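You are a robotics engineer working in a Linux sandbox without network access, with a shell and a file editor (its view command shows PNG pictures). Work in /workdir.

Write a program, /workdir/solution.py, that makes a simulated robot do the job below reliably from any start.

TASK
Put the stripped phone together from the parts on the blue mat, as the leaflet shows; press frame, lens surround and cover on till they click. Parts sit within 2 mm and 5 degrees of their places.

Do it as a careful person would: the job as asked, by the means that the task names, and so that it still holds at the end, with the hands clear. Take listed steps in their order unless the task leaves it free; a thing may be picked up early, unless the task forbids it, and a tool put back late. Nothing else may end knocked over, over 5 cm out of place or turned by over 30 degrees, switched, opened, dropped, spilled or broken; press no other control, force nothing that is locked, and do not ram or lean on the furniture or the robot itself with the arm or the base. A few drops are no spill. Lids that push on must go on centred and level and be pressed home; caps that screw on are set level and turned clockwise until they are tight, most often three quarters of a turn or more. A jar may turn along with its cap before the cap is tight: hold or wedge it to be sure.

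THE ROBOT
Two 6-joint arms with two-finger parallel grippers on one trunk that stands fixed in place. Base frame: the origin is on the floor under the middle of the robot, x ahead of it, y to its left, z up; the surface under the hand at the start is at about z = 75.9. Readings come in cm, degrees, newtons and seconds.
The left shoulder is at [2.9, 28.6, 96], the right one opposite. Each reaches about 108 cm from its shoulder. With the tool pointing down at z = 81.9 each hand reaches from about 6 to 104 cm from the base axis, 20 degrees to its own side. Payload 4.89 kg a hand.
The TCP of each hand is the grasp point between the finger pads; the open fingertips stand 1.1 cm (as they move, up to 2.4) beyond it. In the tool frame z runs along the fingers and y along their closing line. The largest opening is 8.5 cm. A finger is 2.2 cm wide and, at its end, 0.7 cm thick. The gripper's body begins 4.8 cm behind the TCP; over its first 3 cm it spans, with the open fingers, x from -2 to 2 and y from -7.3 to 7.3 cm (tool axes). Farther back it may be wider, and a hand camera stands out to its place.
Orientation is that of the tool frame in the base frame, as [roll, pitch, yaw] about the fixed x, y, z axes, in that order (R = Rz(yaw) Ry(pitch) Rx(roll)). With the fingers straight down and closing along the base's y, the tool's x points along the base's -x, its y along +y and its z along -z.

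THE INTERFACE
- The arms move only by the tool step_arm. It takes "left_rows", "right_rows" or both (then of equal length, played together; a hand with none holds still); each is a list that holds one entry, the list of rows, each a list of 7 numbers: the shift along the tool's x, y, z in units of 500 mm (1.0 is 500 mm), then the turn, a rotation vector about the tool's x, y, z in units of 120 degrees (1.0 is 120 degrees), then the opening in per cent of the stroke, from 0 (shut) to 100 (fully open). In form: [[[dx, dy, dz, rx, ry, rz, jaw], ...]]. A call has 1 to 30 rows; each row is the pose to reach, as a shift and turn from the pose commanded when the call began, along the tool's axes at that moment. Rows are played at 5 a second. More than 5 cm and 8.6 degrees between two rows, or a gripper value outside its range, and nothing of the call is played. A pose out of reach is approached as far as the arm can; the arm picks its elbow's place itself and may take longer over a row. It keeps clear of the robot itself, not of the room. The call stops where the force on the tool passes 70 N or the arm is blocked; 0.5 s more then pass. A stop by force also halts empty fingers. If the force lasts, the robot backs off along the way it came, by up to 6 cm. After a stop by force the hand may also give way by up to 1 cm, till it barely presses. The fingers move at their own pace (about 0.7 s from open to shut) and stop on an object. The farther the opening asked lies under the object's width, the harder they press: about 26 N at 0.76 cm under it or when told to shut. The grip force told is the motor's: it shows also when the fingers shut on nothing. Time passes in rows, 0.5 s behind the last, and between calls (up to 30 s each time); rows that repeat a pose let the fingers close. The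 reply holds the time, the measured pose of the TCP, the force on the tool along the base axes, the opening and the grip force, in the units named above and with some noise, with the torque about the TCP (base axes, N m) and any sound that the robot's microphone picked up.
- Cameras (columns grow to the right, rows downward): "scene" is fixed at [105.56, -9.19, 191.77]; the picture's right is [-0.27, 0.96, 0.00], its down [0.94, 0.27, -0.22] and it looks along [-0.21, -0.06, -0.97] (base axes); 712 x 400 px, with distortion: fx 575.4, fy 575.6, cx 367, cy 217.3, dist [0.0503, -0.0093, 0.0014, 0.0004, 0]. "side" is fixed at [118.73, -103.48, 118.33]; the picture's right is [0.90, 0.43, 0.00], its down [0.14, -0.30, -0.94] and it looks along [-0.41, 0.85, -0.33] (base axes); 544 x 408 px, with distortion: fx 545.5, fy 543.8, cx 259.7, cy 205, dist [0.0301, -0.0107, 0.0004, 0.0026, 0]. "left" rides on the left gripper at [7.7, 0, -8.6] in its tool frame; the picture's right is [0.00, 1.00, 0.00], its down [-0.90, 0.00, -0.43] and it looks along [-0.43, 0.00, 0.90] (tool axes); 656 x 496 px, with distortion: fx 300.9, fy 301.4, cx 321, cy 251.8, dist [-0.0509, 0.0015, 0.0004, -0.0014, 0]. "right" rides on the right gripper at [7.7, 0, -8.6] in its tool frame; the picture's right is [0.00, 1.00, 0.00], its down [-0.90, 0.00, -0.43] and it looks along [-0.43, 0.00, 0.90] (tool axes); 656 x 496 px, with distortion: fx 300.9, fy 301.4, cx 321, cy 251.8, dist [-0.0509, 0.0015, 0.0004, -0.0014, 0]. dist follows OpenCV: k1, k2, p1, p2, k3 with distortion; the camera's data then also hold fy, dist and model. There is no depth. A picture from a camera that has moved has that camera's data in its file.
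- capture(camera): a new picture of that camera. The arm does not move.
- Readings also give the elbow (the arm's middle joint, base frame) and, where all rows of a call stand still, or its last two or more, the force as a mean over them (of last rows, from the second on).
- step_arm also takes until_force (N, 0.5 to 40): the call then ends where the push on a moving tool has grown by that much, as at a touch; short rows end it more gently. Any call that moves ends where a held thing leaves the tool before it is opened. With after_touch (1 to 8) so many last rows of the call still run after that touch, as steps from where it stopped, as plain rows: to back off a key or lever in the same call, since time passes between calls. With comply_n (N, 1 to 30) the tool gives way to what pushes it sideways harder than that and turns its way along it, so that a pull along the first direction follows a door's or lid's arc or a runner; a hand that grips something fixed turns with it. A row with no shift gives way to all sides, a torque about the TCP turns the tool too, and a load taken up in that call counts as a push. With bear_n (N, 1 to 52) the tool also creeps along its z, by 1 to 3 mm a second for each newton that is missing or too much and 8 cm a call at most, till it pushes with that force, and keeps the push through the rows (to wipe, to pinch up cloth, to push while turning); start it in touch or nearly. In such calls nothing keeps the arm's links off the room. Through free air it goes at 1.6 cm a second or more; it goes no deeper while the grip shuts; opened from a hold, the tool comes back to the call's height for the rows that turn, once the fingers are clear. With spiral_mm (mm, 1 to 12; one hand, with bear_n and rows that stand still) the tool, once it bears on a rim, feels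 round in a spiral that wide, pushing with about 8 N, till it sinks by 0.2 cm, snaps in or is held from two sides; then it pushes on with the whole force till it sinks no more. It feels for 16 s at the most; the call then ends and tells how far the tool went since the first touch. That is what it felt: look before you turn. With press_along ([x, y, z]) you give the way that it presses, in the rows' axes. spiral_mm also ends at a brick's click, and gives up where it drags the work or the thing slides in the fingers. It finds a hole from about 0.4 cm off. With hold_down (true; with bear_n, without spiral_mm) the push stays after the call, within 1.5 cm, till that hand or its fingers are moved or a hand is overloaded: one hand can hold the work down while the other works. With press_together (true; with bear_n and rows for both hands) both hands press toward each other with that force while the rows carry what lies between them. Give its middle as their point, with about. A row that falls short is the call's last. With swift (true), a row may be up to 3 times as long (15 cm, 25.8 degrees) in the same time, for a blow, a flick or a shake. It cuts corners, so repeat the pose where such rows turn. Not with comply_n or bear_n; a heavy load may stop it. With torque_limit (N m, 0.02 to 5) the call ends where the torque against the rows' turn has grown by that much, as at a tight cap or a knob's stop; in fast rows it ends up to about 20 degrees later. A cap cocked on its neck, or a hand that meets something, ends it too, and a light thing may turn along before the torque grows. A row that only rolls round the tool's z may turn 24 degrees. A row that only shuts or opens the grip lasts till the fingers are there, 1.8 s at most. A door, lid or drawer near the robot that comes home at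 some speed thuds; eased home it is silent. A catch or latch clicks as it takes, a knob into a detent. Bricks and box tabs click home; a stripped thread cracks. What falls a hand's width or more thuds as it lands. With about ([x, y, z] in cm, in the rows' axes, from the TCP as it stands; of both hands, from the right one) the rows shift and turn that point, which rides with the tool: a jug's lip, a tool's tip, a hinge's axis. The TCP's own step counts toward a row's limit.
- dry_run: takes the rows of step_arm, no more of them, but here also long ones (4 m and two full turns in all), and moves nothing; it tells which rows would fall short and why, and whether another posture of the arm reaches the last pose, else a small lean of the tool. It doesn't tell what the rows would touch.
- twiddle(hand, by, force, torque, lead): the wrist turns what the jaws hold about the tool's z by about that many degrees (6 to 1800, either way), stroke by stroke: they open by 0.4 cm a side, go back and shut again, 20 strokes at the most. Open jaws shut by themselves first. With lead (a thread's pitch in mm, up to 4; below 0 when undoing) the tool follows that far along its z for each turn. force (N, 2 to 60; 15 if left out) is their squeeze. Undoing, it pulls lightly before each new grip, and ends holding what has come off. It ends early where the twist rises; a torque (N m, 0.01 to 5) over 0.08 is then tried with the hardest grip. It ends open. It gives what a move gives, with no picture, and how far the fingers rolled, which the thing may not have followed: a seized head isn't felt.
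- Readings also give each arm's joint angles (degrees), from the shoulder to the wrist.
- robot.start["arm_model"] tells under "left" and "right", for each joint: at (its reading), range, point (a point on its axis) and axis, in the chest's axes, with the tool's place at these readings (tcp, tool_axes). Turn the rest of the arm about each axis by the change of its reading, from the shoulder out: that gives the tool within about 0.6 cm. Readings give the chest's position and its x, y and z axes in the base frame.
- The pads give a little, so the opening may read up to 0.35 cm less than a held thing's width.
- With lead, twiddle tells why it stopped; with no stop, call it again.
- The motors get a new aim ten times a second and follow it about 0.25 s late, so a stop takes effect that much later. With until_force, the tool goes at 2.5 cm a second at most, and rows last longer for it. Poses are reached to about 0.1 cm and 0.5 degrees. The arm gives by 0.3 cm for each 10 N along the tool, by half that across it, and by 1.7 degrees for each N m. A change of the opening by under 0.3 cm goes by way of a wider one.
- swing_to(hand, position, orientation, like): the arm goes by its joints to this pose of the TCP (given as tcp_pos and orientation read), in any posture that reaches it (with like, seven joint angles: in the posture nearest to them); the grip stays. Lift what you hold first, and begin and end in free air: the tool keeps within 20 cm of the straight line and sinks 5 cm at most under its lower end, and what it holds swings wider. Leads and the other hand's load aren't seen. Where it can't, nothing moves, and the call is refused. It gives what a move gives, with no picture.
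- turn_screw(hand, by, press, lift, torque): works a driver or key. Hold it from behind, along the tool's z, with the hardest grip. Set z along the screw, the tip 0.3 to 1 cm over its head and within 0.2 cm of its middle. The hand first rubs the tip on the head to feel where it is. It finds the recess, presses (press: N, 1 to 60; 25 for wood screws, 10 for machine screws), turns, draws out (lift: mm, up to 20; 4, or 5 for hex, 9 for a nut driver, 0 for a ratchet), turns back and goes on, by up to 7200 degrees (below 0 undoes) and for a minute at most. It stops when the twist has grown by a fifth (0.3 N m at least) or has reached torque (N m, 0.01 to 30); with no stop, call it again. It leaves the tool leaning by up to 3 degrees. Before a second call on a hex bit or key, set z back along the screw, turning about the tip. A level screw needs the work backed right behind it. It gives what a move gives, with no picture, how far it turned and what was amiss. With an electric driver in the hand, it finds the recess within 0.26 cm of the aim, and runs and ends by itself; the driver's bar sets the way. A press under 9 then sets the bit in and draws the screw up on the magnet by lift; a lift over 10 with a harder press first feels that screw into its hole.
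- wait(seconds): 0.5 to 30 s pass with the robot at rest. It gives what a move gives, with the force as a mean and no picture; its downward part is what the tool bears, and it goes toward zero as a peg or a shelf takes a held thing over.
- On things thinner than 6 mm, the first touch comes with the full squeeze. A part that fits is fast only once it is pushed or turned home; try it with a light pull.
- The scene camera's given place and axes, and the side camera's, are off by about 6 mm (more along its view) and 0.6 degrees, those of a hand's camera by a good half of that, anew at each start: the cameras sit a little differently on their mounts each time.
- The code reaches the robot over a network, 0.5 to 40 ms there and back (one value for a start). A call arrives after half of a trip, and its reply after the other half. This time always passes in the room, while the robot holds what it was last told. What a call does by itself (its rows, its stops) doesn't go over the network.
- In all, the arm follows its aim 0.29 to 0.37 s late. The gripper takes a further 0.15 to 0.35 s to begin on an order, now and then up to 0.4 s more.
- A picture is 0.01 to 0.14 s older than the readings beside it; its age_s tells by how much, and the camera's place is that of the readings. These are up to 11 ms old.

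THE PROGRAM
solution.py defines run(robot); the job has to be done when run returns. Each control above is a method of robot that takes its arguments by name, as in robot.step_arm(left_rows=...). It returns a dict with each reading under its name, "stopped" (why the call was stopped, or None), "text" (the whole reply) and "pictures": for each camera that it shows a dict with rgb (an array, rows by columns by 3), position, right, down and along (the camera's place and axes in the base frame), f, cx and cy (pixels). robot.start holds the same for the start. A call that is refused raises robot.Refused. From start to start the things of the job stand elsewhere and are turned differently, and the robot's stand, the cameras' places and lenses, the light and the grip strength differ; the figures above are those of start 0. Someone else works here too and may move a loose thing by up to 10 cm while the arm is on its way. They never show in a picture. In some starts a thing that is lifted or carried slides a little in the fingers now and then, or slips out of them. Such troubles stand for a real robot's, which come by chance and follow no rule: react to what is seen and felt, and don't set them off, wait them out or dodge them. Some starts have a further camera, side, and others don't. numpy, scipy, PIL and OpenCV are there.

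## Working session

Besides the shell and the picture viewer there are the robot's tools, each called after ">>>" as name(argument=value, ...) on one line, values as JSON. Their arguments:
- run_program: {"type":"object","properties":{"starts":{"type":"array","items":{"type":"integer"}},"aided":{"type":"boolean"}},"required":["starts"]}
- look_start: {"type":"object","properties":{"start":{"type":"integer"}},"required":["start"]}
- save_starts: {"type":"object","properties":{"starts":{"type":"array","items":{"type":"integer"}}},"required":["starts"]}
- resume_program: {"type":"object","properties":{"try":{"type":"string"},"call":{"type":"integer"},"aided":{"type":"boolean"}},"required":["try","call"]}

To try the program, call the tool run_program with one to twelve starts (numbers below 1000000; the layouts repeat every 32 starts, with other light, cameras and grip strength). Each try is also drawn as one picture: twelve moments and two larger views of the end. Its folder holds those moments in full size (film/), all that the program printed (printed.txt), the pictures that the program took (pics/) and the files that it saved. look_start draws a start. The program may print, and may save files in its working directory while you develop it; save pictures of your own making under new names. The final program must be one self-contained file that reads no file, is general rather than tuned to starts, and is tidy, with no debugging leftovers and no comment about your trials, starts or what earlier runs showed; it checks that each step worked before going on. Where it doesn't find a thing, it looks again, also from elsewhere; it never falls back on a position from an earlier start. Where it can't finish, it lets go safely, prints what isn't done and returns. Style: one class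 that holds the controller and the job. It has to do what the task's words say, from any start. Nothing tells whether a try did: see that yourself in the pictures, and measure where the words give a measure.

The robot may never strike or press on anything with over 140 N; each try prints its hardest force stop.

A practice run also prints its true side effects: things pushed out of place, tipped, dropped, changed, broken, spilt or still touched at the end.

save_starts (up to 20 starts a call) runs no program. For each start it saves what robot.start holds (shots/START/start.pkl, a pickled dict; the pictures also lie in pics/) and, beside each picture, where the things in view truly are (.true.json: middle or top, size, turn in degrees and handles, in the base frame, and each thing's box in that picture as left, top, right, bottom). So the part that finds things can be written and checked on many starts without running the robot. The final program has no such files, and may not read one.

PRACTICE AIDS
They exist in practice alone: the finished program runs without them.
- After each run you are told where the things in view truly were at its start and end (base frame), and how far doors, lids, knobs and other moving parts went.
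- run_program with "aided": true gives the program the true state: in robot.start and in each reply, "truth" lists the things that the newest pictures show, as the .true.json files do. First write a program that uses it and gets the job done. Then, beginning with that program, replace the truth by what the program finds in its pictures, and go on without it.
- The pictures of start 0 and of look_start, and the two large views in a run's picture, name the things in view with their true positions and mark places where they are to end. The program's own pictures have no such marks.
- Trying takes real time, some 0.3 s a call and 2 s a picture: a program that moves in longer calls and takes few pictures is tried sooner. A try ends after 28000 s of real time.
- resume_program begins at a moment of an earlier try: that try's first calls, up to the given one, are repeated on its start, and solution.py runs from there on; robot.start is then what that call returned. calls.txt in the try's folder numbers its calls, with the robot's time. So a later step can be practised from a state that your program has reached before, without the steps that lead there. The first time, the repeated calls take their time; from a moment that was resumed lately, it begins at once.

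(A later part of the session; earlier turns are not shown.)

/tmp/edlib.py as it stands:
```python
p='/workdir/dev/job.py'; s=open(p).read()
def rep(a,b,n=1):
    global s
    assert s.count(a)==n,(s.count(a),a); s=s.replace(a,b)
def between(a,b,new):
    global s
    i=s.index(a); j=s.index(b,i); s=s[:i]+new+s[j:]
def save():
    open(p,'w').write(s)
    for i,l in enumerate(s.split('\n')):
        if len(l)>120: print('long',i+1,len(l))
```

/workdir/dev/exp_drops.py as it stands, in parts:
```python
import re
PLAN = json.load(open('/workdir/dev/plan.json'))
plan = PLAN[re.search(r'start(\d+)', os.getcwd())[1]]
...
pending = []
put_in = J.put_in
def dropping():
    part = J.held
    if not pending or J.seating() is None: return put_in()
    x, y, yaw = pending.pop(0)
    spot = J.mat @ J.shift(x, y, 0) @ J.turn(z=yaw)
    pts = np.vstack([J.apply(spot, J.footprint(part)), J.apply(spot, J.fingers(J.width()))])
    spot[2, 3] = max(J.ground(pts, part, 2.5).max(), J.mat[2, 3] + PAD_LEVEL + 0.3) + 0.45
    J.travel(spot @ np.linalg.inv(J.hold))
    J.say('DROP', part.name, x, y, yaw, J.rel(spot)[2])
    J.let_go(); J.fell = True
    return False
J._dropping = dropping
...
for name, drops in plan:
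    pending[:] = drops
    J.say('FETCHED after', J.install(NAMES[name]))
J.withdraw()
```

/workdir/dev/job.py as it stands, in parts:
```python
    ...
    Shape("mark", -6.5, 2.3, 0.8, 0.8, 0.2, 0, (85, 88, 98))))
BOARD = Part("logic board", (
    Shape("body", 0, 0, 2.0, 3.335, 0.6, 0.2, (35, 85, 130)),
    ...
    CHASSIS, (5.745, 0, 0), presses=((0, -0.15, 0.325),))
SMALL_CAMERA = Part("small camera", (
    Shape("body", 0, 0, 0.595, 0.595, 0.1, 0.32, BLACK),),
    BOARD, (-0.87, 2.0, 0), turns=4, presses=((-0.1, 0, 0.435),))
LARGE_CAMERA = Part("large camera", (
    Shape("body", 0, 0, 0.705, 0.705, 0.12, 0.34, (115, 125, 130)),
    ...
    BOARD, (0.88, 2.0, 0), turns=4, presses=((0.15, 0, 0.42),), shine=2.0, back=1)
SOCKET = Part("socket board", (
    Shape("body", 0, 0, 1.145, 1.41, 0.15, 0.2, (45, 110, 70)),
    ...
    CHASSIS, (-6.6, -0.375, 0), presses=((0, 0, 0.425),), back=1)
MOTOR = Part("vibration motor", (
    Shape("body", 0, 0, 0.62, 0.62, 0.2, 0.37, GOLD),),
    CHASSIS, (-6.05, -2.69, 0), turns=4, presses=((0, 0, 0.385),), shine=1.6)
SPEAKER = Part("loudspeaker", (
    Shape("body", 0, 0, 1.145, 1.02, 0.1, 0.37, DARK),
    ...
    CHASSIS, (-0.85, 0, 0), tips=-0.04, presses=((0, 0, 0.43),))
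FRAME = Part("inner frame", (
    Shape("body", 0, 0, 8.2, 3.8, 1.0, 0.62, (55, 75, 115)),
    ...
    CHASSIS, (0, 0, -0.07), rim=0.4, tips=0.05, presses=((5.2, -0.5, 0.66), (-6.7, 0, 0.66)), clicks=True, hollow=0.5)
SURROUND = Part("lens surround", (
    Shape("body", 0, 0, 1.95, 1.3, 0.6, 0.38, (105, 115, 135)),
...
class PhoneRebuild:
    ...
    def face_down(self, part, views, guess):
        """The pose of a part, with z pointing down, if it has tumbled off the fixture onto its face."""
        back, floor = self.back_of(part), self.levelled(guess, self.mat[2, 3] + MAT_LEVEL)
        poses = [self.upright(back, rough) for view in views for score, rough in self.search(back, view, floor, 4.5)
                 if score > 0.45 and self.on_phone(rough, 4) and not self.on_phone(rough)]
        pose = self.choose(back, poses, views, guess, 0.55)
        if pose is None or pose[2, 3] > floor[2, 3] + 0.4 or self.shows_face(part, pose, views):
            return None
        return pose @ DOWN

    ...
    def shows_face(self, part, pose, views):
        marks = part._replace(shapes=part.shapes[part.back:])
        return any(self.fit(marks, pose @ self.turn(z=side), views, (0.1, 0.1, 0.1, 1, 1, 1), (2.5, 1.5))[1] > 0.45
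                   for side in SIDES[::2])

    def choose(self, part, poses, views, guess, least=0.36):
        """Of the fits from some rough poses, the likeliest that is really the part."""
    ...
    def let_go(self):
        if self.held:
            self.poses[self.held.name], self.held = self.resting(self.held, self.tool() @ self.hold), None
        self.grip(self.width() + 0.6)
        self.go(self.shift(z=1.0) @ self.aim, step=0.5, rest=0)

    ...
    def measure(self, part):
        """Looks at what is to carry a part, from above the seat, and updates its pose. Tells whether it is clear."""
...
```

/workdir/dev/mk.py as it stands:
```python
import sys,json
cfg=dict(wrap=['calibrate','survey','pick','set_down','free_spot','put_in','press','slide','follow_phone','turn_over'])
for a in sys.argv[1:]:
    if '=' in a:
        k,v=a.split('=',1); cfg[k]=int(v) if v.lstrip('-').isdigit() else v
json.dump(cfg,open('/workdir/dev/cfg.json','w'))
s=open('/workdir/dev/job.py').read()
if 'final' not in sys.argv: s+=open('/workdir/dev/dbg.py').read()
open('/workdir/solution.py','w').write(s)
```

```bash
cd /workdir; cat > /tmp/ed10.py <<'E'
from edlib import *
rep('self.choose(back, poses, views, guess, 0.55)','self.choose(back, poses, views, guess, 0.5)')
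rep('(2.5, 1.5))[1] > 0.45','(2.5, 1.5))[1] > 0.5')
save()
E
(cd /tmp; python3 ed10.py); cp dev/job.py dev/job_v10.py
python3 - <<'E'
s=open('/workdir/dev/exp_drops.py').read()
if 'rounds' not in s:
    s=s.replace("put_in = J.put_in\n","put_in = J.put_in\nrounds = [0]\nmeasure = type(J).measure\ndef counted(s, part):\n    rounds[0] += 1\n    if rounds[0] > 10: raise RuntimeError('too many rounds')\n    return measure(s, part)\ntype(J).measure = counted\n")
    s=s.replace("    J.let_go(); J.fell = True\n","    J.let_go(); J.fell = True; rounds[0] = 0\n")
    s=s.replace("    pending[:] = drops\n","    pending[:] = drops; rounds[0] = 0\n")
    open('/workdir/dev/exp_drops.py','w').write(s)
import json
F=["inner frame",[]]
plan={
"9":[F,["lens surround",[[3,-4.9,0],[3.6,-3.2,0],[3.2,-4.4,0]]]],
"11":[F,["lens surround",[[2.5,-5.3,0],[3,-4.8,0],[3.4,-3.9,0]]]],
"25":[F,["lens surround",[[2.6,-5.8,0],[3,-4.95,0],[3.2,-4.6,0]]]],
"22":[["loudspeaker",[[-4.6,-5.2,0],[-4.6,-4.7,0],[-5.5,-2,0],[-5,-4.0,0]]]],
"3":[["loudspeaker",[[-4.6,-4.9,0],[-5,-3.8,0],[-4.5,-4.8,0],[-4.3,-5.6,0]]]],
"38":[["socket board",[[-4.5,-5.3,0],[-4.8,-4.8,0],[-5.3,-3.3,0],[-4.4,-5.9,0]]]],
"10":[["socket board",[[-7.5,-4.9,0],[-7.5,-4.5,0],[-7.8,-5.5,0]]]],
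"4":[["logic board",[]],["small camera",[]],["large camera",[[7,-4.8,0],[7.1,-5.1,0],[6.8,-2,0]]]],
"2":[["logic board",[[6.5,-5,0],[7,-7.5,0],[6.2,-2.5,0],[6.8,-6.3,0]]]],
"5":[["battery",[[-1.7,-6.4,0],[-1.4,-4.2,0],[-1.8,-7.0,0],[-1.1,-2,0]]]],
"6":[["inner frame",[[0,8,0],[0,5,0],[0,2.5,0]]],["lens surround",[]],["cover",[[0.3,6,0]]]],
"14":[["vibration motor",[[-5.5,-4.7,0],[-5.3,-5.1,0],[-5.8,-3.9,0]]],["battery",[[-1.7,-6.6,0]]]],
}
json.dump(plan,open('/workdir/dev/plan.json','w'))
E
cat dev/exp_drops.py | head -20; python3 dev/mk.py exp=/workdir/dev/exp_drops.py; python3 -c "import ast;ast.parse(open('solution.py').read())"
```

```text
import re
PLAN = json.load(open('/workdir/dev/plan.json'))
plan = PLAN[re.search(r'start(\d+)', os.getcwd())[1]]
J.find_chassis(); J.survey()
J.say('PLAN', plan)
pending = []
put_in = J.put_in
rounds = [0]
measure = type(J).measure
def counted(s, part):
    rounds[0] += 1
    if rounds[0] > 10: raise RuntimeError('too many rounds')
    return measure(s, part)
type(J).measure = counted
def dropping():
    part = J.held
    if not pending or J.seating() is None: return put_in()
    x, y, yaw = pending.pop(0)
    spot = J.mat @ J.shift(x, y, 0) @ J.turn(z=yaw)
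    pts = np.vstack([J.apply(spot, J.footprint(part)), J.apply(spot, J.fingers(J.width()))])
```

>>> run_program(starts=[9,11,25,22,3,38,10,4,2,5,6,14], aided=true)

```text
start 9: the program ran to its end; ended at 1197 s after 441 calls; force stops 0; side effects: none; picture: runs/033_start9/film.png
truly, at the start (base frame, cm): logic board middle [90.6, 6.0, 77.5], turned -90.0 degrees; large camera middle [91.3, -1.8, 77.5], turned -90.0 degrees; small camera middle [91.3, -6.8, 77.5], turned -90.0 degrees; socket board middle [85.3, -1.8, 77.5], turned -90.0 degrees; phone loudspeaker middle [85.3, -7.3, 77.5], turned -90.0 degrees; vibration motor middle [78.3, -7.3, 77.5], turned -90.0 degrees; phone battery middle [80.3, 6.5, 77.5], turned -90.0 degrees; inner frame middle [82.8, 31.8, 77.6], turned -90.0 degrees; lens surround middle [78.3, -1.8, 77.5], turned -90.0 degrees; teal phone cover middle [84.6, 43.3, 77.4], turned -90.0 degrees; phone rebuild leaflet middle [76.4, -35.7, 89.2], turned -104.0 degrees; phone chassis middle [82.8, 19.0, 78.2], turned -90.0 degrees; blue repair mat middle [82.8, 19.0, 77.1], turned -90.0 degrees
truly, at the end (base frame, cm): logic board middle [90.6, 6.0, 77.5], turned -90.0 degrees; large camera middle [91.3, -1.8, 77.5], turned -90.0 degrees; small camera middle [91.3, -6.8, 77.5], turned -90.0 degrees; socket board middle [85.3, -1.8, 77.5], turned -90.0 degrees; phone loudspeaker middle [85.3, -7.3, 77.5], turned -90.0 degrees; vibration motor middle [78.3, -7.3, 77.5], turned -90.0 degrees; phone battery middle [80.3, 6.5, 77.5], turned -90.0 degrees; inner frame middle [82.8, 19.0, 78.4], turned -90.0 degrees; lens surround middle [85.9, 13.4, 77.8], turned -90.0 degrees; teal phone cover middle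 [84.6, 43.3, 77.4], turned -90.0 degrees; phone chassis middle [82.8, 19.0, 78.2], turned -90.0 degrees; blue repair mat middle [82.8, 19.0, 77.1], turned -90.0 degrees; solder reel middle [107.2, 25.0, 77.1], turned -90.0 degrees; screw tray middle [102.5, 35.0, 76.6], turned -86.0 degrees; tip sponge middle [112.5, 25.0, 76.6]; wire spool middle [116.5, 9.7, 76.2], turned -48.0 degrees
truly, parts that move: glue remover switch slides from 0 (shut) to 6 (open) mm: 0 at the start, 0 to 0 on the way, 0 at the end; screwdriver swivel turns from 0 (shut) to 360 (open) degrees: 0 at the start, 0 to 0 on the way, 0 at the end; glue remover rod turns from 0 (shut) to 360 (open) degrees: 0 at the start, 0 to 0 on the way, 0 at the end
Traceback (most recent call last):
  File "solution.py", line 1387, in run
    if CFG.get('exp'): exec(open(CFG['exp']).read(), globals() | {'J': J})
                       ~~~~^^^^^^^^^^^^^^^^^^^^^^^^^^^^^^^^^^^^^^^^^^^^^^^
  File "<string>", line 30, in <module>
  File "solution.py", line 1361, in install
    return super().install(part)
           ~~~~~~~~~~~~~~~^^^^^^
  File "solution.py", line 1188, in install
    if not self.measure(part) and self.follow_phone():
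           ~~~~~~~~~~~~^^^^^^
  File "<string>", line 12, in counted
RuntimeError: too many rounds

calls 441 clock 1197.1 catches 1 real 1812s

start 11: the program ran to its end; ended at 1309 s after 523 calls; force stops 0; side effects: none; picture: runs/033_start11/film.png
truly, at the start (base frame, cm): logic board middle [85.6, -4.0, 77.5], turned -90.0 degrees; large camera middle [86.3, -11.8, 77.5], turned -90.0 degrees; small camera middle [86.3, -16.8, 77.5], turned -90.0 degrees; socket board middle [80.3, -11.8, 77.5], turned -90.0 degrees; phone loudspeaker middle [80.3, -17.3, 77.5], turned -90.0 degrees; vibration motor middle [73.3, -17.3, 77.5], turned -90.0 degrees; phone battery middle [75.3, -3.5, 77.5], turned -90.0 degrees; inner frame middle [77.8, 21.8, 77.6], turned -90.0 degrees; lens surround middle [73.3, -11.8, 77.5], turned -90.0 degrees; teal phone cover middle [79.6, 33.3, 77.4], turned -90.0 degrees; phone rebuild leaflet middle [69.8, -51.0, 89.2], turned -105.0 degrees; phone chassis middle [77.8, 9.0, 78.2], turned -90.0 degrees; blue repair mat middle [77.8, 9.0, 77.1], turned -90.0 degrees
truly, at the end (base frame, cm): logic board middle [85.6, -4.0, 77.5], turned -90.0 degrees; large camera middle [86.3, -11.8, 77.5], turned -90.0 degrees; small camera middle [86.3, -16.8, 77.5], turned -90.0 degrees; socket board middle [80.3, -11.8, 77.5], turned -90.0 degrees; phone loudspeaker middle [80.3, -17.3, 77.5], turned -90.0 degrees; vibration motor middle [73.3, -17.3, 77.5], turned -90.0 degrees; phone battery middle [75.3, -3.5, 77.5], turned -90.0 degrees; inner frame middle [77.8, 8.9, 78.4], turned -90.0 degrees; lens surround middle [81.1, 3.3, 77.8], turned -90.0 degrees; teal phone cover middle [79.6, 33.3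, 77.4], turned -90.0 degrees; phone chassis middle [77.8, 8.9, 78.2], turned -90.0 degrees; blue repair mat middle [77.8, 9.0, 77.1], turned -90.0 degrees; solder reel middle [102.2, 15.0, 77.1], turned -90.0 degrees; screw tray middle [97.5, 25.0, 76.6], turned -86.0 degrees; tip sponge middle [107.5, 15.0, 76.6]; two-pocket blister tray middle [107.7, -10.3, 76.6], turned -41.0 degrees
truly, parts that move: glue remover switch slides from 0 (shut) to 6 (open) mm: 0 at the start, 0 to 0 on the way, 0 at the end; screwdriver swivel turns from 0 (shut) to 360 (open) degrees: 0 at the start, 0 to 0 on the way, 0 at the end; glue remover rod turns from 0 (shut) to 360 (open) degrees: 0 at the start, 0 to 0 on the way, 0 at the end
Traceback (most recent call last):
  File "solution.py", line 1387, in run
    if CFG.get('exp'): exec(open(CFG['exp']).read(), globals() | {'J': J})
                       ~~~~^^^^^^^^^^^^^^^^^^^^^^^^^^^^^^^^^^^^^^^^^^^^^^^
  File "<string>", line 30, in <module>
  File "solution.py", line 1361, in install
    return super().install(part)
           ~~~~~~~~~~~~~~~^^^^^^
  File "solution.py", line 1188, in install
    if not self.measure(part) and self.follow_phone():
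           ~~~~~~~~~~~~^^^^^^
  File "<string>", line 12, in counted
RuntimeError: too many rounds

calls 523 clock 1309.0 catches 1 real 1914s

start 25: the program ran to its end; ended at 1383 s after 506 calls; force stops 0; side effects: none; picture: runs/033_start25/film.png
truly, at the start (base frame, cm): logic board middle [90.6, -9.0, 77.5], turned -90.0 degrees; large camera middle [91.3, -16.8, 77.5], turned -90.0 degrees; small camera middle [91.3, -21.8, 77.5], turned -90.0 degrees; socket board middle [85.3, -16.8, 77.5], turned -90.0 degrees; phone loudspeaker middle [85.3, -22.3, 77.5], turned -90.0 degrees; vibration motor middle [78.3, -22.3, 77.5], turned -90.0 degrees; phone battery middle [80.3, -8.5, 77.5], turned -90.0 degrees; inner frame middle [82.8, 16.8, 77.6], turned -90.0 degrees; lens surround middle [78.3, -16.8, 77.5], turned -90.0 degrees; teal phone cover middle [84.6, 28.3, 77.4], turned -90.0 degrees; phone rebuild leaflet middle [75.8, -52.2, 89.2], turned -100.0 degrees; phone chassis middle [82.8, 4.0, 78.2], turned -90.0 degrees; blue repair mat middle [82.8, 4.0, 77.1], turned -90.0 degrees
truly, at the end (base frame, cm): logic board middle [90.6, -9.0, 77.5], turned -90.0 degrees; large camera middle [91.3, -16.8, 77.5], turned -90.0 degrees; small camera middle [91.3, -21.8, 77.5], turned -90.0 degrees; socket board middle [85.3, -16.8, 77.5], turned -90.0 degrees; phone loudspeaker middle [85.3, -22.3, 77.5], turned -90.0 degrees; vibration motor middle [78.3, -22.3, 77.5], turned -90.0 degrees; phone battery middle [80.3, -8.5, 77.5], turned -90.0 degrees; inner frame middle [82.8, 4.0, 78.4], turned -90.0 degrees; lens surround middle [82.7, -1.1, 77.7], turned 90.0 degrees; teal phone cover middle [84.6, 28.3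, 77.4], turned -90.0 degrees; phone chassis middle [82.8, 4.0, 78.2], turned -90.0 degrees; blue repair mat middle [82.8, 4.0, 77.1], turned -90.0 degrees; solder reel middle [107.2, 10.0, 77.1], turned -90.0 degrees; screw tray middle [102.5, 20.0, 76.6], turned -86.0 degrees; tip sponge middle [112.5, 10.0, 76.6]; wire spool middle [116.5, -5.3, 76.2], turned -48.0 degrees
truly, parts that move: glue remover switch slides from 0 (shut) to 6 (open) mm: 0 at the start, 0 to 0 on the way, 0 at the end; screwdriver swivel turns from 0 (shut) to 360 (open) degrees: 0 at the start, 0 to 0 on the way, 0 at the end; glue remover rod turns from 0 (shut) to 360 (open) degrees: 0 at the start, 0 to 0 on the way, 0 at the end
Traceback (most recent call last):
  File "solution.py", line 1387, in run
    if CFG.get('exp'): exec(open(CFG['exp']).read(), globals() | {'J': J})
                       ~~~~^^^^^^^^^^^^^^^^^^^^^^^^^^^^^^^^^^^^^^^^^^^^^^^
  File "<string>", line 30, in <module>
  File "solution.py", line 1361, in install
    return super().install(part)
           ~~~~~~~~~~~~~~~^^^^^^
  File "solution.py", line 1188, in install
    if not self.measure(part) and self.follow_phone():
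           ~~~~~~~~~~~~^^^^^^
  File "<string>", line 12, in counted
RuntimeError: too many rounds

calls 506 clock 1382.6 catches 1 real 1998s

start 22: the program ran to its end; ended at 1320 s after 443 calls; force stops 0; side effects: none; picture: runs/033_start22/film.png
truly, at the start (base frame, cm): logic board middle [90.6, -4.0, 77.5], turned -90.0 degrees; large camera middle [91.3, -11.8, 77.5], turned -90.0 degrees; small camera middle [91.3, -16.8, 77.5], turned -90.0 degrees; socket board middle [85.3, -11.8, 77.5], turned -90.0 degrees; phone loudspeaker middle [85.3, -17.3, 77.5], turned -90.0 degrees; vibration motor middle [78.3, -17.3, 77.5], turned -90.0 degrees; phone battery middle [80.3, -3.5, 77.5], turned -90.0 degrees; inner frame middle [82.8, 21.8, 77.6], turned -90.0 degrees; lens surround middle [78.3, -11.8, 77.5], turned -90.0 degrees; teal phone cover middle [84.6, 33.3, 77.4], turned -90.0 degrees; phone rebuild leaflet middle [74.6, -48.8, 89.2], turned -105.0 degrees; phone chassis middle [82.8, 9.0, 78.2], turned -90.0 degrees; blue repair mat middle [82.8, 9.0, 77.1], turned -90.0 degrees
truly, at the end (base frame, cm): logic board middle [90.6, -4.0, 77.5], turned -90.0 degrees; large camera middle [91.3, -11.8, 77.5], turned -90.0 degrees; small camera middle [91.3, -16.8, 77.5], turned -90.0 degrees; socket board middle [85.3, -11.8, 77.5], turned -90.0 degrees; phone loudspeaker middle [77.7, 3.6, 77.5], turned -92.0 degrees; vibration motor middle [78.3, -17.3, 77.5], turned -90.0 degrees; phone battery middle [80.6, -3.6, 77.5], turned -92.0 degrees; inner frame middle [82.8, 21.8, 77.6], turned -90.0 degrees; lens surround middle [78.3, -11.8, 77.5], turned -90.0 degrees; teal phone cover middle [84.6, 33.3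, 77.4], turned -90.0 degrees; phone chassis middle [82.8, 9.0, 78.2], turned -90.0 degrees; blue repair mat middle [82.8, 9.0, 77.1], turned -90.0 degrees; solder reel middle [107.2, 15.0, 77.1], turned -90.0 degrees; screw tray middle [102.5, 25.0, 76.6], turned -86.0 degrees; tip sponge middle [112.5, 15.0, 76.6]; wire spool middle [116.5, -0.2, 76.2], turned -48.0 degrees
truly, parts that move: glue remover switch slides from 0 (shut) to 6 (open) mm: 0 at the start, 0 to 0 on the way, 0 at the end; screwdriver swivel turns from 0 (shut) to 360 (open) degrees: 0 at the start, 0 to 0 on the way, 0 at the end; glue remover rod turns from 0 (shut) to 360 (open) degrees: 0 at the start, 0 to 0 on the way, 0 at the end
Traceback (most recent call last):
  File "solution.py", line 1387, in run
    if CFG.get('exp'): exec(open(CFG['exp']).read(), globals() | {'J': J})
                       ~~~~^^^^^^^^^^^^^^^^^^^^^^^^^^^^^^^^^^^^^^^^^^^^^^^
  File "<string>", line 30, in <module>
  File "solution.py", line 1361, in install
    return super().install(part)
           ~~~~~~~~~~~~~~~^^^^^^
  File "solution.py", line 1188, in install
    if not self.measure(part) and self.follow_phone():
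           ~~~~~~~~~~~~^^^^^^
  File "<string>", line 12, in counted
RuntimeError: too many rounds

calls 443 clock 1319.6 catches 0 real 1966s

start 3: the program ran to its end; ended at 465 s after 220 calls; force stops 0; side effects: none; picture: runs/033_start3/film.png
truly, at the start (base frame, cm): logic board middle [80.6, -4.0, 77.5], turned -90.0 degrees; large camera middle [81.3, -11.8, 77.5], turned -90.0 degrees; small camera middle [81.3, -16.8, 77.5], turned -90.0 degrees; socket board middle [75.3, -11.8, 77.5], turned -90.0 degrees; phone loudspeaker middle [75.3, -17.3, 77.5], turned -90.0 degrees; vibration motor middle [68.3, -17.3, 77.5], turned -90.0 degrees; phone battery middle [70.3, -3.5, 77.5], turned -90.0 degrees; inner frame middle [72.8, 21.8, 77.6], turned -90.0 degrees; lens surround middle [68.3, -11.8, 77.5], turned -90.0 degrees; teal phone cover middle [74.6, 33.3, 77.4], turned -90.0 degrees; phone rebuild leaflet middle [64.7, -46.8, 89.2], turned -103.0 degrees; phone chassis middle [72.8, 9.0, 78.2], turned -90.0 degrees; glue remover switch middle [87.8, -26.7, 78.7], slid to 0.0 (shut 0.0, open 0.6); blue repair mat middle [72.8, 9.0, 77.1], turned -90.0 degrees; electric glue remover middle [88.3, -27.2, 77.2], turned -38.0 degrees; opened phone middle [91.1, -40.2, 76.6], turned -9.0 degrees
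truly, at the end (base frame, cm): logic board middle [80.6, -4.0, 77.5], turned -90.0 degrees; large camera middle [81.3, -11.8, 77.5], turned -90.0 degrees; small camera middle [81.3, -16.8, 77.5], turned -90.0 degrees; socket board middle [75.3, -11.8, 77.5], turned -90.0 degrees; phone loudspeaker middle [66.3, 11.2, 78.3], turned -90.0 degrees; vibration motor middle [68.3, -17.3, 77.5], turned -90.0 degrees; phone battery middle [70.3, -3.5, 77.5], turned -90.0 degrees; inner frame middle [72.8, 21.8, 77.6], turned -90.0 degrees; lens surround middle [68.3, -11.8, 77.5], turned -90.0 degrees; teal phone cover middle [74.6, 33.3, 77.4], turned -90.0 degrees; phone chassis middle [72.8, 9.0, 78.2], turned -90.0 degrees; phone rebuild leaflet middle [64.7, -46.8, 89.2], turned -103.0 degrees; blue repair mat middle [72.8, 9.0, 77.1], turned -90.0 degrees; electric glue remover middle [88.3, -27.2, 77.2], turned -38.0 degrees; opened phone middle [91.1, -40.2, 76.6], turned -9.0 degrees; glue remover rod middle [94.4, -31.9, 77.3], turned to 0.0 degrees (shut 0.0, open 360.0)
truly, parts that move: glue remover switch slides from 0 (shut) to 6 (open) mm: 0 at the start, 0 to 0 on the way, 0 at the end; screwdriver swivel turns from 0 (shut) to 360 (open) degrees: 0 at the start, 0 to 0 on the way, 0 at the end; glue remover rod turns from 0 (shut) to 360 (open) degrees: 0 at the start, 0 to 0 on the way, 0 at the end
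calls 220 clock 464.9 catches 0 real 804s

start 38: the program ran to its end; ended at 440 s after 203 calls; force stops 0; side effects: none; picture: runs/033_start38/film.png
truly, at the start (base frame, cm): logic board middle [85.6, 6.0, 77.5], turned -90.0 degrees; large camera middle [86.3, -1.8, 77.5], turned -90.0 degrees; small camera middle [86.3, -6.8, 77.5], turned -90.0 degrees; socket board middle [80.3, -1.8, 77.5], turned -90.0 degrees; phone loudspeaker middle [80.3, -7.3, 77.5], turned -90.0 degrees; vibration motor middle [73.3, -7.3, 77.5], turned -90.0 degrees; phone battery middle [75.3, 6.5, 77.5], turned -90.0 degrees; inner frame middle [77.8, 31.8, 77.6], turned -90.0 degrees; lens surround middle [73.3, -1.8, 77.5], turned -90.0 degrees; teal phone cover middle [79.6, 43.3, 77.4], turned -90.0 degrees; phone rebuild leaflet middle [69.2, -36.1, 89.2], turned -104.0 degrees; glue remover switch middle [92.8, -16.7, 78.7], slid to 0.0 (shut 0.0, open 0.6); phone chassis middle [77.8, 19.0, 78.2], turned -90.0 degrees; electric glue remover middle [93.3, -17.2, 77.2], turned -38.0 degrees; blue repair mat middle [77.8, 19.0, 77.1], turned -90.0 degrees; opened phone middle [96.1, -30.2, 76.6], turned -9.0 degrees
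truly, at the end (base frame, cm): logic board middle [85.6, 6.0, 77.5], turned -90.0 degrees; large camera middle [86.3, -1.8, 77.5], turned -90.0 degrees; small camera middle [86.3, -6.8, 77.5], turned -90.0 degrees; socket board middle [71.2, 18.6, 78.3], turned -89.0 degrees; phone loudspeaker middle [80.3, -7.3, 77.5], turned -90.0 degrees; vibration motor middle [73.3, -7.3, 77.5], turned -90.0 degrees; phone battery middle [75.5, 6.4, 77.5], turned -92.0 degrees; inner frame middle [77.8, 31.8, 77.6], turned -90.0 degrees; lens surround middle [73.3, -1.8, 77.5], turned -90.0 degrees; teal phone cover middle [79.6, 43.3, 77.4], turned -90.0 degrees; phone rebuild leaflet middle [69.2, -36.1, 89.2], turned -104.0 degrees; phone chassis middle [77.8, 19.0, 78.2], turned -90.0 degrees; blue repair mat middle [77.8, 19.0, 77.1], turned -90.0 degrees; screw tray middle [97.5, 35.0, 76.6], turned -86.0 degrees; glue remover switch middle [92.8, -16.7, 78.7], slid to 0.0 (shut 0.0, open 0.6); electric glue remover middle [93.3, -17.2, 77.2], turned -38.0 degrees
truly, parts that move: glue remover switch slides from 0 (shut) to 6 (open) mm: 0 at the start, 0 to 0 on the way, 0 at the end; screwdriver swivel turns from 0 (shut) to 360 (open) degrees: 0 at the start, 0 to 0 on the way, 0 at the end
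calls 203 clock 440.4 catches 0 real 728s

start 10: the program ran to its end; ended at 517 s after 248 calls; force stops 0; side effects: none; picture: runs/033_start10/film.png
truly, at the start (base frame, cm): logic board middle [90.6, -4.0, 77.5], turned -90.0 degrees; large camera middle [91.3, -11.8, 77.5], turned -90.0 degrees; small camera middle [91.3, -16.8, 77.5], turned -90.0 degrees; socket board middle [85.3, -11.8, 77.5], turned -90.0 degrees; phone loudspeaker middle [85.3, -17.3, 77.5], turned -90.0 degrees; vibration motor middle [78.3, -17.3, 77.5], turned -90.0 degrees; phone battery middle [80.3, -3.5, 77.5], turned -90.0 degrees; inner frame middle [82.8, 21.8, 77.6], turned -90.0 degrees; lens surround middle [78.3, -11.8, 77.5], turned -90.0 degrees; teal phone cover middle [84.6, 33.3, 77.4], turned -90.0 degrees; phone chassis middle [82.8, 9.0, 78.2], turned -90.0 degrees; blue repair mat middle [82.8, 9.0, 77.1], turned -90.0 degrees; phone rebuild leaflet middle [75.1, -49.1, 89.2], turned -103.0 degrees
truly, at the end (base frame, cm): logic board middle [90.6, -4.0, 77.5], turned -90.0 degrees; large camera middle [91.3, -11.8, 77.5], turned -90.0 degrees; small camera middle [91.3, -16.8, 77.5], turned -90.0 degrees; socket board middle [76.2, 8.6, 78.3], turned -90.0 degrees; phone loudspeaker middle [85.3, -17.3, 77.5], turned -90.0 degrees; vibration motor middle [78.3, -17.3, 77.5], turned -90.0 degrees; phone battery middle [80.3, -3.5, 77.5], turned -90.0 degrees; inner frame middle [82.8, 21.8, 77.6], turned -90.0 degrees; lens surround middle [78.3, -11.8, 77.5], turned -90.0 degrees; teal phone cover middle [84.6, 33.3, 77.4], turned -90.0 degrees; phone chassis middle [82.8, 9.0, 78.2], turned -90.0 degrees; blue repair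 mat middle [82.8, 9.0, 77.1], turned -90.0 degrees; screw tray middle [102.5, 25.0, 76.6], turned -86.0 degrees; solder reel middle [107.2, 15.0, 77.1], turned -90.0 degrees; phone rebuild leaflet middle [75.1, -49.1, 89.2], turned -103.0 degrees; jar lid middle [102.0, 42.5, 82.1], turned -90.0 degrees
truly, parts that move: glue remover switch slides from 0 (shut) to 6 (open) mm: 0 at the start, 0 to 0 on the way, 0 at the end; screwdriver swivel turns from 0 (shut) to 360 (open) degrees: 0 at the start, 0 to 0 on the way, 0 at the end; glue remover rod turns from 0 (shut) to 360 (open) degrees: 0 at the start, 0 to 0 on the way, 0 at the end
calls 248 clock 517.2 catches 0 real 855s

start 4: the program ran to its end; ended at 914 s after 421 calls; force stops 0; side effects: none; picture: runs/033_start4/film.png
truly, at the start (base frame, cm): logic board middle [80.6, -4.0, 77.5], turned -90.0 degrees; large camera middle [81.3, -11.8, 77.5], turned -90.0 degrees; small camera middle [81.3, -16.8, 77.5], turned -90.0 degrees; socket board middle [75.3, -11.8, 77.5], turned -90.0 degrees; phone loudspeaker middle [75.3, -17.3, 77.5], turned -90.0 degrees; vibration motor middle [68.3, -17.3, 77.5], turned -90.0 degrees; phone battery middle [70.3, -3.5, 77.5], turned -90.0 degrees; inner frame middle [72.8, 21.8, 77.6], turned -90.0 degrees; lens surround middle [68.3, -11.8, 77.5], turned -90.0 degrees; teal phone cover middle [74.6, 33.3, 77.4], turned -90.0 degrees; phone chassis middle [72.8, 9.0, 78.2], turned -90.0 degrees; blue repair mat middle [72.8, 9.0, 77.1], turned -90.0 degrees; phone rebuild leaflet middle [65.0, -49.6, 89.2], turned -104.0 degrees; screw tray middle [92.5, 25.0, 76.6], turned -86.0 degrees; jar lid middle [92.0, 42.5, 82.1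], turned -90.0 degrees; solder reel middle [97.2, 15.0, 77.1], turned -90.0 degrees
truly, at the end (base frame, cm): logic board middle [78.5, 9.0, 78.3], turned -90.0 degrees; large camera middle [72.8, 4.6, 78.1], turned 93.0 degrees; small camera middle [77.6, 11.1, 78.4], turned -90.0 degrees; socket board middle [75.3, -11.8, 77.5], turned -90.0 degrees; phone loudspeaker middle [75.3, -17.3, 77.5], turned -90.0 degrees; vibration motor middle [68.3, -17.3, 77.5], turned -90.0 degrees; phone battery middle [70.3, -3.5, 77.5], turned -90.0 degrees; inner frame middle [72.8, 21.8, 77.6], turned -90.0 degrees; lens surround middle [68.3, -11.8, 77.5], turned -90.0 degrees; teal phone cover middle [74.6, 33.3, 77.4], turned -90.0 degrees; phone chassis middle [72.7, 9.1, 78.2], turned -90.0 degrees; blue repair mat middle [72.8, 9.0, 77.1], turned -90.0 degrees; screw tray middle [92.5, 25.0, 76.6], turned -86.0 degrees; solder reel middle [97.2, 15.0, 77.1], turned -90.0 degrees; phone rebuild leaflet middle [65.0, -49.6, 89.2], turned -104.0 degrees; tip sponge middle [102.5, 15.0, 76.6]
truly, parts that move: glue remover switch slides from 0 (shut) to 6 (open) mm: 0 at the start, 0 to 0 on the way, 0 at the end; screwdriver swivel turns from 0 (shut) to 360 (open) degrees: 0 at the start, 0 to 0 on the way, 0 at the end; glue remover rod turns from 0 (shut) to 360 (open) degrees: 0 at the start, 0 to 0 on the way, 0 at the end
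Traceback (most recent call last):
  File "solution.py", line 1387, in run
    if CFG.get('exp'): exec(open(CFG['exp']).read(), globals() | {'J': J})
                       ~~~~^^^^^^^^^^^^^^^^^^^^^^^^^^^^^^^^^^^^^^^^^^^^^^^
  File "<string>", line 30, in <module>
  File "solution.py", line 1361, in install
    return super().install(part)
           ~~~~~~~~~~~~~~~^^^^^^
  File "solution.py", line 1188, in install
    if not self.measure(part) and self.follow_phone():
           ~~~~~~~~~~~~^^^^^^
  File "<string>", line 12, in counted
RuntimeError: too many rounds

calls 421 clock 913.6 catches 0 real 1301s

start 2: the program ran to its end; ended at 565 s after 287 calls; force stops 0; side effects: none; picture: runs/033_start2/film.png
truly, at the start (base frame, cm): logic board middle [85.6, -9.0, 77.5], turned -90.0 degrees; large camera middle [86.3, -16.8, 77.5], turned -90.0 degrees; small camera middle [86.3, -21.8, 77.5], turned -90.0 degrees; socket board middle [80.3, -16.8, 77.5], turned -90.0 degrees; phone loudspeaker middle [80.3, -22.3, 77.5], turned -90.0 degrees; vibration motor middle [73.3, -22.3, 77.5], turned -90.0 degrees; phone battery middle [75.3, -8.5, 77.5], turned -90.0 degrees; inner frame middle [77.8, 16.8, 77.6], turned -90.0 degrees; lens surround middle [73.3, -16.8, 77.5], turned -90.0 degrees; teal phone cover middle [79.6, 28.3, 77.4], turned -90.0 degrees; phone rebuild leaflet middle [71.2, -54.1, 89.2], turned -99.0 degrees; phone chassis middle [77.8, 4.0, 78.2], turned -90.0 degrees; blue repair mat middle [77.8, 4.0, 77.1], turned -90.0 degrees; electric glue remover middle [93.3, -32.2, 77.2], turned -38.0 degrees
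truly, at the end (base frame, cm): logic board middle [83.6, 4.0, 78.3], turned -90.0 degrees; large camera middle [86.3, -16.8, 77.5], turned -90.0 degrees; small camera middle [86.3, -21.8, 77.5], turned -90.0 degrees; socket board middle [80.3, -16.8, 77.5], turned -90.0 degrees; phone loudspeaker middle [80.3, -22.3, 77.5], turned -90.0 degrees; vibration motor middle [73.3, -22.3, 77.5], turned -90.0 degrees; phone battery middle [75.8, -8.6, 77.5], turned -92.0 degrees; inner frame middle [77.8, 16.8, 77.6], turned -90.0 degrees; lens surround middle [73.3, -16.8, 77.5], turned -90.0 degrees; teal phone cover middle [79.6, 28.3, 77.4], turned -90.0 degrees; phone chassis middle [77.8, 4.0, 78.2], turned -90.0 degrees; blue repair mat middle [77.8, 4.0, 77.1], turned -90.0 degrees; phone rebuild leaflet middle [71.2, -54.1, 89.2], turned -99.0 degrees; screw tray middle [97.5, 20.0, 76.6], turned -86.0 degrees; solder reel middle [102.2, 10.0, 77.1], turned -90.0 degrees; jar lid middle [97.0, 37.5, 82.1], turned -90.0 degrees
truly, parts that move: glue remover switch slides from 0 (shut) to 6 (open) mm: 0 at the start, 0 to 0 on the way, 0 at the end; screwdriver swivel turns from 0 (shut) to 360 (open) degrees: 0 at the start, 0 to 0 on the way, 0 at the end
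The logic board slipped out of the fingers; looking for it.
The logic board slipped out of the fingers; looking for it.
calls 287 clock 565.3 catches 0 real 834s

start 5: the program ran to its end; ended at 644 s after 353 calls; force stops 0; side effects: none; picture: runs/033_start5/film.png
truly, at the start (base frame, cm): logic board middle [80.6, 11.0, 77.5], turned -90.0 degrees; large camera middle [81.3, 3.2, 77.5], turned -90.0 degrees; small camera middle [81.3, -1.8, 77.5], turned -90.0 degrees; socket board middle [75.3, 3.2, 77.5], turned -90.0 degrees; phone loudspeaker middle [75.3, -2.3, 77.5], turned -90.0 degrees; vibration motor middle [68.3, -2.3, 77.5], turned -90.0 degrees; phone battery middle [70.3, 11.5, 77.5], turned -90.0 degrees; inner frame middle [72.8, 36.8, 77.6], turned -90.0 degrees; lens surround middle [68.3, 3.2, 77.5], turned -90.0 degrees; teal phone cover middle [74.6, 48.3, 77.4], turned -90.0 degrees; phone rebuild leaflet middle [66.2, -33.6, 89.2], turned -99.0 degrees; phone chassis middle [72.8, 24.0, 78.2], turned -90.0 degrees; blue repair mat middle [72.8, 24.0, 77.1], turned -90.0 degrees; electric glue remover middle [88.3, -12.2, 77.2], turned -38.0 degrees; opened phone middle [91.1, -25.2, 76.6], turned -9.0 degrees; charging port middle [89.9, -32.7, 76.7], slid to -0.0 (shut 0.0, open 0.0)
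truly, at the end (base frame, cm): logic board middle [80.5, 11.0, 77.5], turned -90.0 degrees; large camera middle [81.2, 3.2, 77.5], turned -90.0 degrees; small camera middle [81.2, -1.8, 77.5], turned -90.0 degrees; socket board middle [75.2, 3.2, 77.5], turned -90.0 degrees; phone loudspeaker middle [75.2, -2.3, 77.5], turned -90.0 degrees; vibration motor middle [68.2, -2.3, 77.5], turned -90.0 degrees; phone battery middle [72.0, 24.0, 78.3], turned -90.0 degrees; inner frame middle [72.8, 36.8, 77.6], turned -90.0 degrees; lens surround middle [68.2, 3.2, 77.5], turned -90.0 degrees; teal phone cover middle [74.6, 48.3, 77.4], turned -90.0 degrees; phone chassis middle [72.8, 24.0, 78.2], turned -90.0 degrees; blue repair mat middle [72.8, 24.0, 77.1], turned -90.0 degrees; phone rebuild leaflet middle [66.2, -33.6, 89.2], turned -99.0 degrees; electric glue remover middle [88.3, -12.2, 77.2], turned -38.0 degrees; screw tray middle [92.5, 40.0, 76.6], turned -86.0 degrees; opened phone middle [91.1, -25.2, 76.6], turned -9.0 degrees
truly, parts that move: charging port slides from 0 (shut) to 0 (open) mm: -0 at the start, -0 to -0 on the way, -0 at the end; glue remover switch slides from 0 (shut) to 6 (open) mm: 0 at the start, 0 to 0 on the way, 0 at the end; screwdriver swivel turns from 0 (shut) to 360 (open) degrees: 0 at the start, 0 to 0 on the way, 0 at the end
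The battery slipped out of the fingers; looking for it.
calls 353 clock 644.2 catches 0 real 943s

start 6: the program ran to its end; ended at 410 s after 226 calls; force stops 0; side effects: none; picture: runs/033_start6/film.png
truly, at the start (base frame, cm): logic board middle [85.6, 6.0, 77.5], turned -90.0 degrees; large camera middle [86.3, -1.8, 77.5], turned -90.0 degrees; small camera middle [86.3, -6.8, 77.5], turned -90.0 degrees; socket board middle [80.3, -1.8, 77.5], turned -90.0 degrees; phone loudspeaker middle [80.3, -7.3, 77.5], turned -90.0 degrees; vibration motor middle [73.3, -7.3, 77.5], turned -90.0 degrees; phone battery middle [75.3, 6.5, 77.5], turned -90.0 degrees; inner frame middle [77.8, 31.8, 77.6], turned -90.0 degrees; lens surround middle [73.3, -1.8, 77.5], turned -90.0 degrees; teal phone cover middle [79.6, 43.3, 77.4], turned -90.0 degrees; phone rebuild leaflet middle [69.2, -36.1, 89.2], turned -104.0 degrees; phone chassis middle [77.8, 19.0, 78.2], turned -90.0 degrees; blue repair mat middle [77.8, 19.0, 77.1], turned -90.0 degrees
truly, at the end (base frame, cm): logic board middle [85.6, 6.0, 77.5], turned -90.0 degrees; large camera middle [86.3, -1.8, 77.5], turned -90.0 degrees; small camera middle [86.3, -6.8, 77.5], turned -90.0 degrees; socket board middle [80.3, -1.8, 77.5], turned -90.0 degrees; phone loudspeaker middle [80.3, -7.3, 77.5], turned -90.0 degrees; vibration motor middle [73.3, -7.3, 77.5], turned -90.0 degrees; phone battery middle [75.3, 6.5, 77.5], turned -90.0 degrees; inner frame middle [77.8, 19.0, 78.4], turned -90.0 degrees; lens surround middle [83.5, 21.0, 78.8], turned -90.0 degrees; teal phone cover middle [77.8, 19.0, 78.8], turned -90.0 degrees; phone chassis middle [77.8, 19.0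, 78.2], turned -90.0 degrees; blue repair mat middle [77.8, 19.0, 77.1], turned -90.0 degrees; phone rebuild leaflet middle [69.2, -36.1, 89.2], turned -104.0 degrees; screw tray middle [97.5, 35.0, 76.6], turned -86.0 degrees; solder reel middle [102.2, 25.0, 77.1], turned -90.0 degrees; jar lid middle [97.0, 52.5, 82.1], turned -90.0 degrees
truly, parts that move: glue remover switch slides from 0 (shut) to 6 (open) mm: 0 at the start, 0 to 0 on the way, 0 at the end; screwdriver swivel turns from 0 (shut) to 360 (open) degrees: 0 at the start, 0 to 0 on the way, 0 at the end; glue remover rod turns from 0 (shut) to 360 (open) degrees: 0 at the start, 0 to 0 on the way, 0 at the end
calls 226 clock 409.6 catches 3 real 636s

start 14: the program ran to its end; ended at 647 s after 354 calls; force stops 0; side effects: none; picture: runs/033_start14/film.png
truly, at the start (base frame, cm): logic board middle [90.6, 1.0, 77.5], turned -90.0 degrees; large camera middle [91.3, -6.8, 77.5], turned -90.0 degrees; small camera middle [91.3, -11.8, 77.5], turned -90.0 degrees; socket board middle [85.3, -6.8, 77.5], turned -90.0 degrees; phone loudspeaker middle [85.3, -12.3, 77.5], turned -90.0 degrees; vibration motor middle [78.3, -12.3, 77.5], turned -90.0 degrees; phone battery middle [80.3, 1.5, 77.5], turned -90.0 degrees; inner frame middle [82.8, 26.8, 77.6], turned -90.0 degrees; lens surround middle [78.3, -6.8, 77.5], turned -90.0 degrees; teal phone cover middle [84.6, 38.3, 77.4], turned -90.0 degrees; phone rebuild leaflet middle [75.6, -45.4, 89.2], turned -103.0 degrees; phone chassis middle [82.8, 14.0, 78.2], turned -90.0 degrees; blue repair mat middle [82.8, 14.0, 77.1], turned -90.0 degrees
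truly, at the end (base frame, cm): logic board middle [90.6, 1.0, 77.5], turned -90.0 degrees; large camera middle [91.3, -6.8, 77.5], turned -90.0 degrees; small camera middle [91.3, -11.8, 77.5], turned -90.0 degrees; socket board middle [85.3, -6.8, 77.5], turned -90.0 degrees; phone loudspeaker middle [85.3, -12.3, 77.5], turned -90.0 degrees; vibration motor middle [76.7, 11.3, 78.3], turned -90.0 degrees; phone battery middle [82.0, 14.0, 78.3], turned -90.0 degrees; inner frame middle [82.8, 26.8, 77.6], turned -90.0 degrees; lens surround middle [78.3, -6.8, 77.5], turned -90.0 degrees; teal phone cover middle [84.6, 38.3, 77.4], turned -90.0 degrees; phone chassis middle [82.8, 14.0, 78.2], turned -90.0 degrees; blue repair mat middle [82.8, 14.0, 77.1], turned -90.0 degrees; phone rebuild leaflet middle [75.6, -45.4, 89.2], turned -103.0 degrees; screw tray middle [102.5, 30.0, 76.6], turned -86.0 degrees; solder reel middle [107.2, 20.0, 77.1], turned -90.0 degrees; jar lid middle [102.0, 47.5, 82.1], turned -90.0 degrees
truly, parts that move: glue remover switch slides from 0 (shut) to 6 (open) mm: 0 at the start, 0 to 0 on the way, 0 at the end; screwdriver swivel turns from 0 (shut) to 360 (open) degrees: 0 at the start, 0 to 0 on the way, 0 at the end; glue remover rod turns from 0 (shut) to 360 (open) degrees: 0 at the start, 0 to 0 on the way, 0 at the end
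calls 354 clock 647.3 catches 0 real 909s
```

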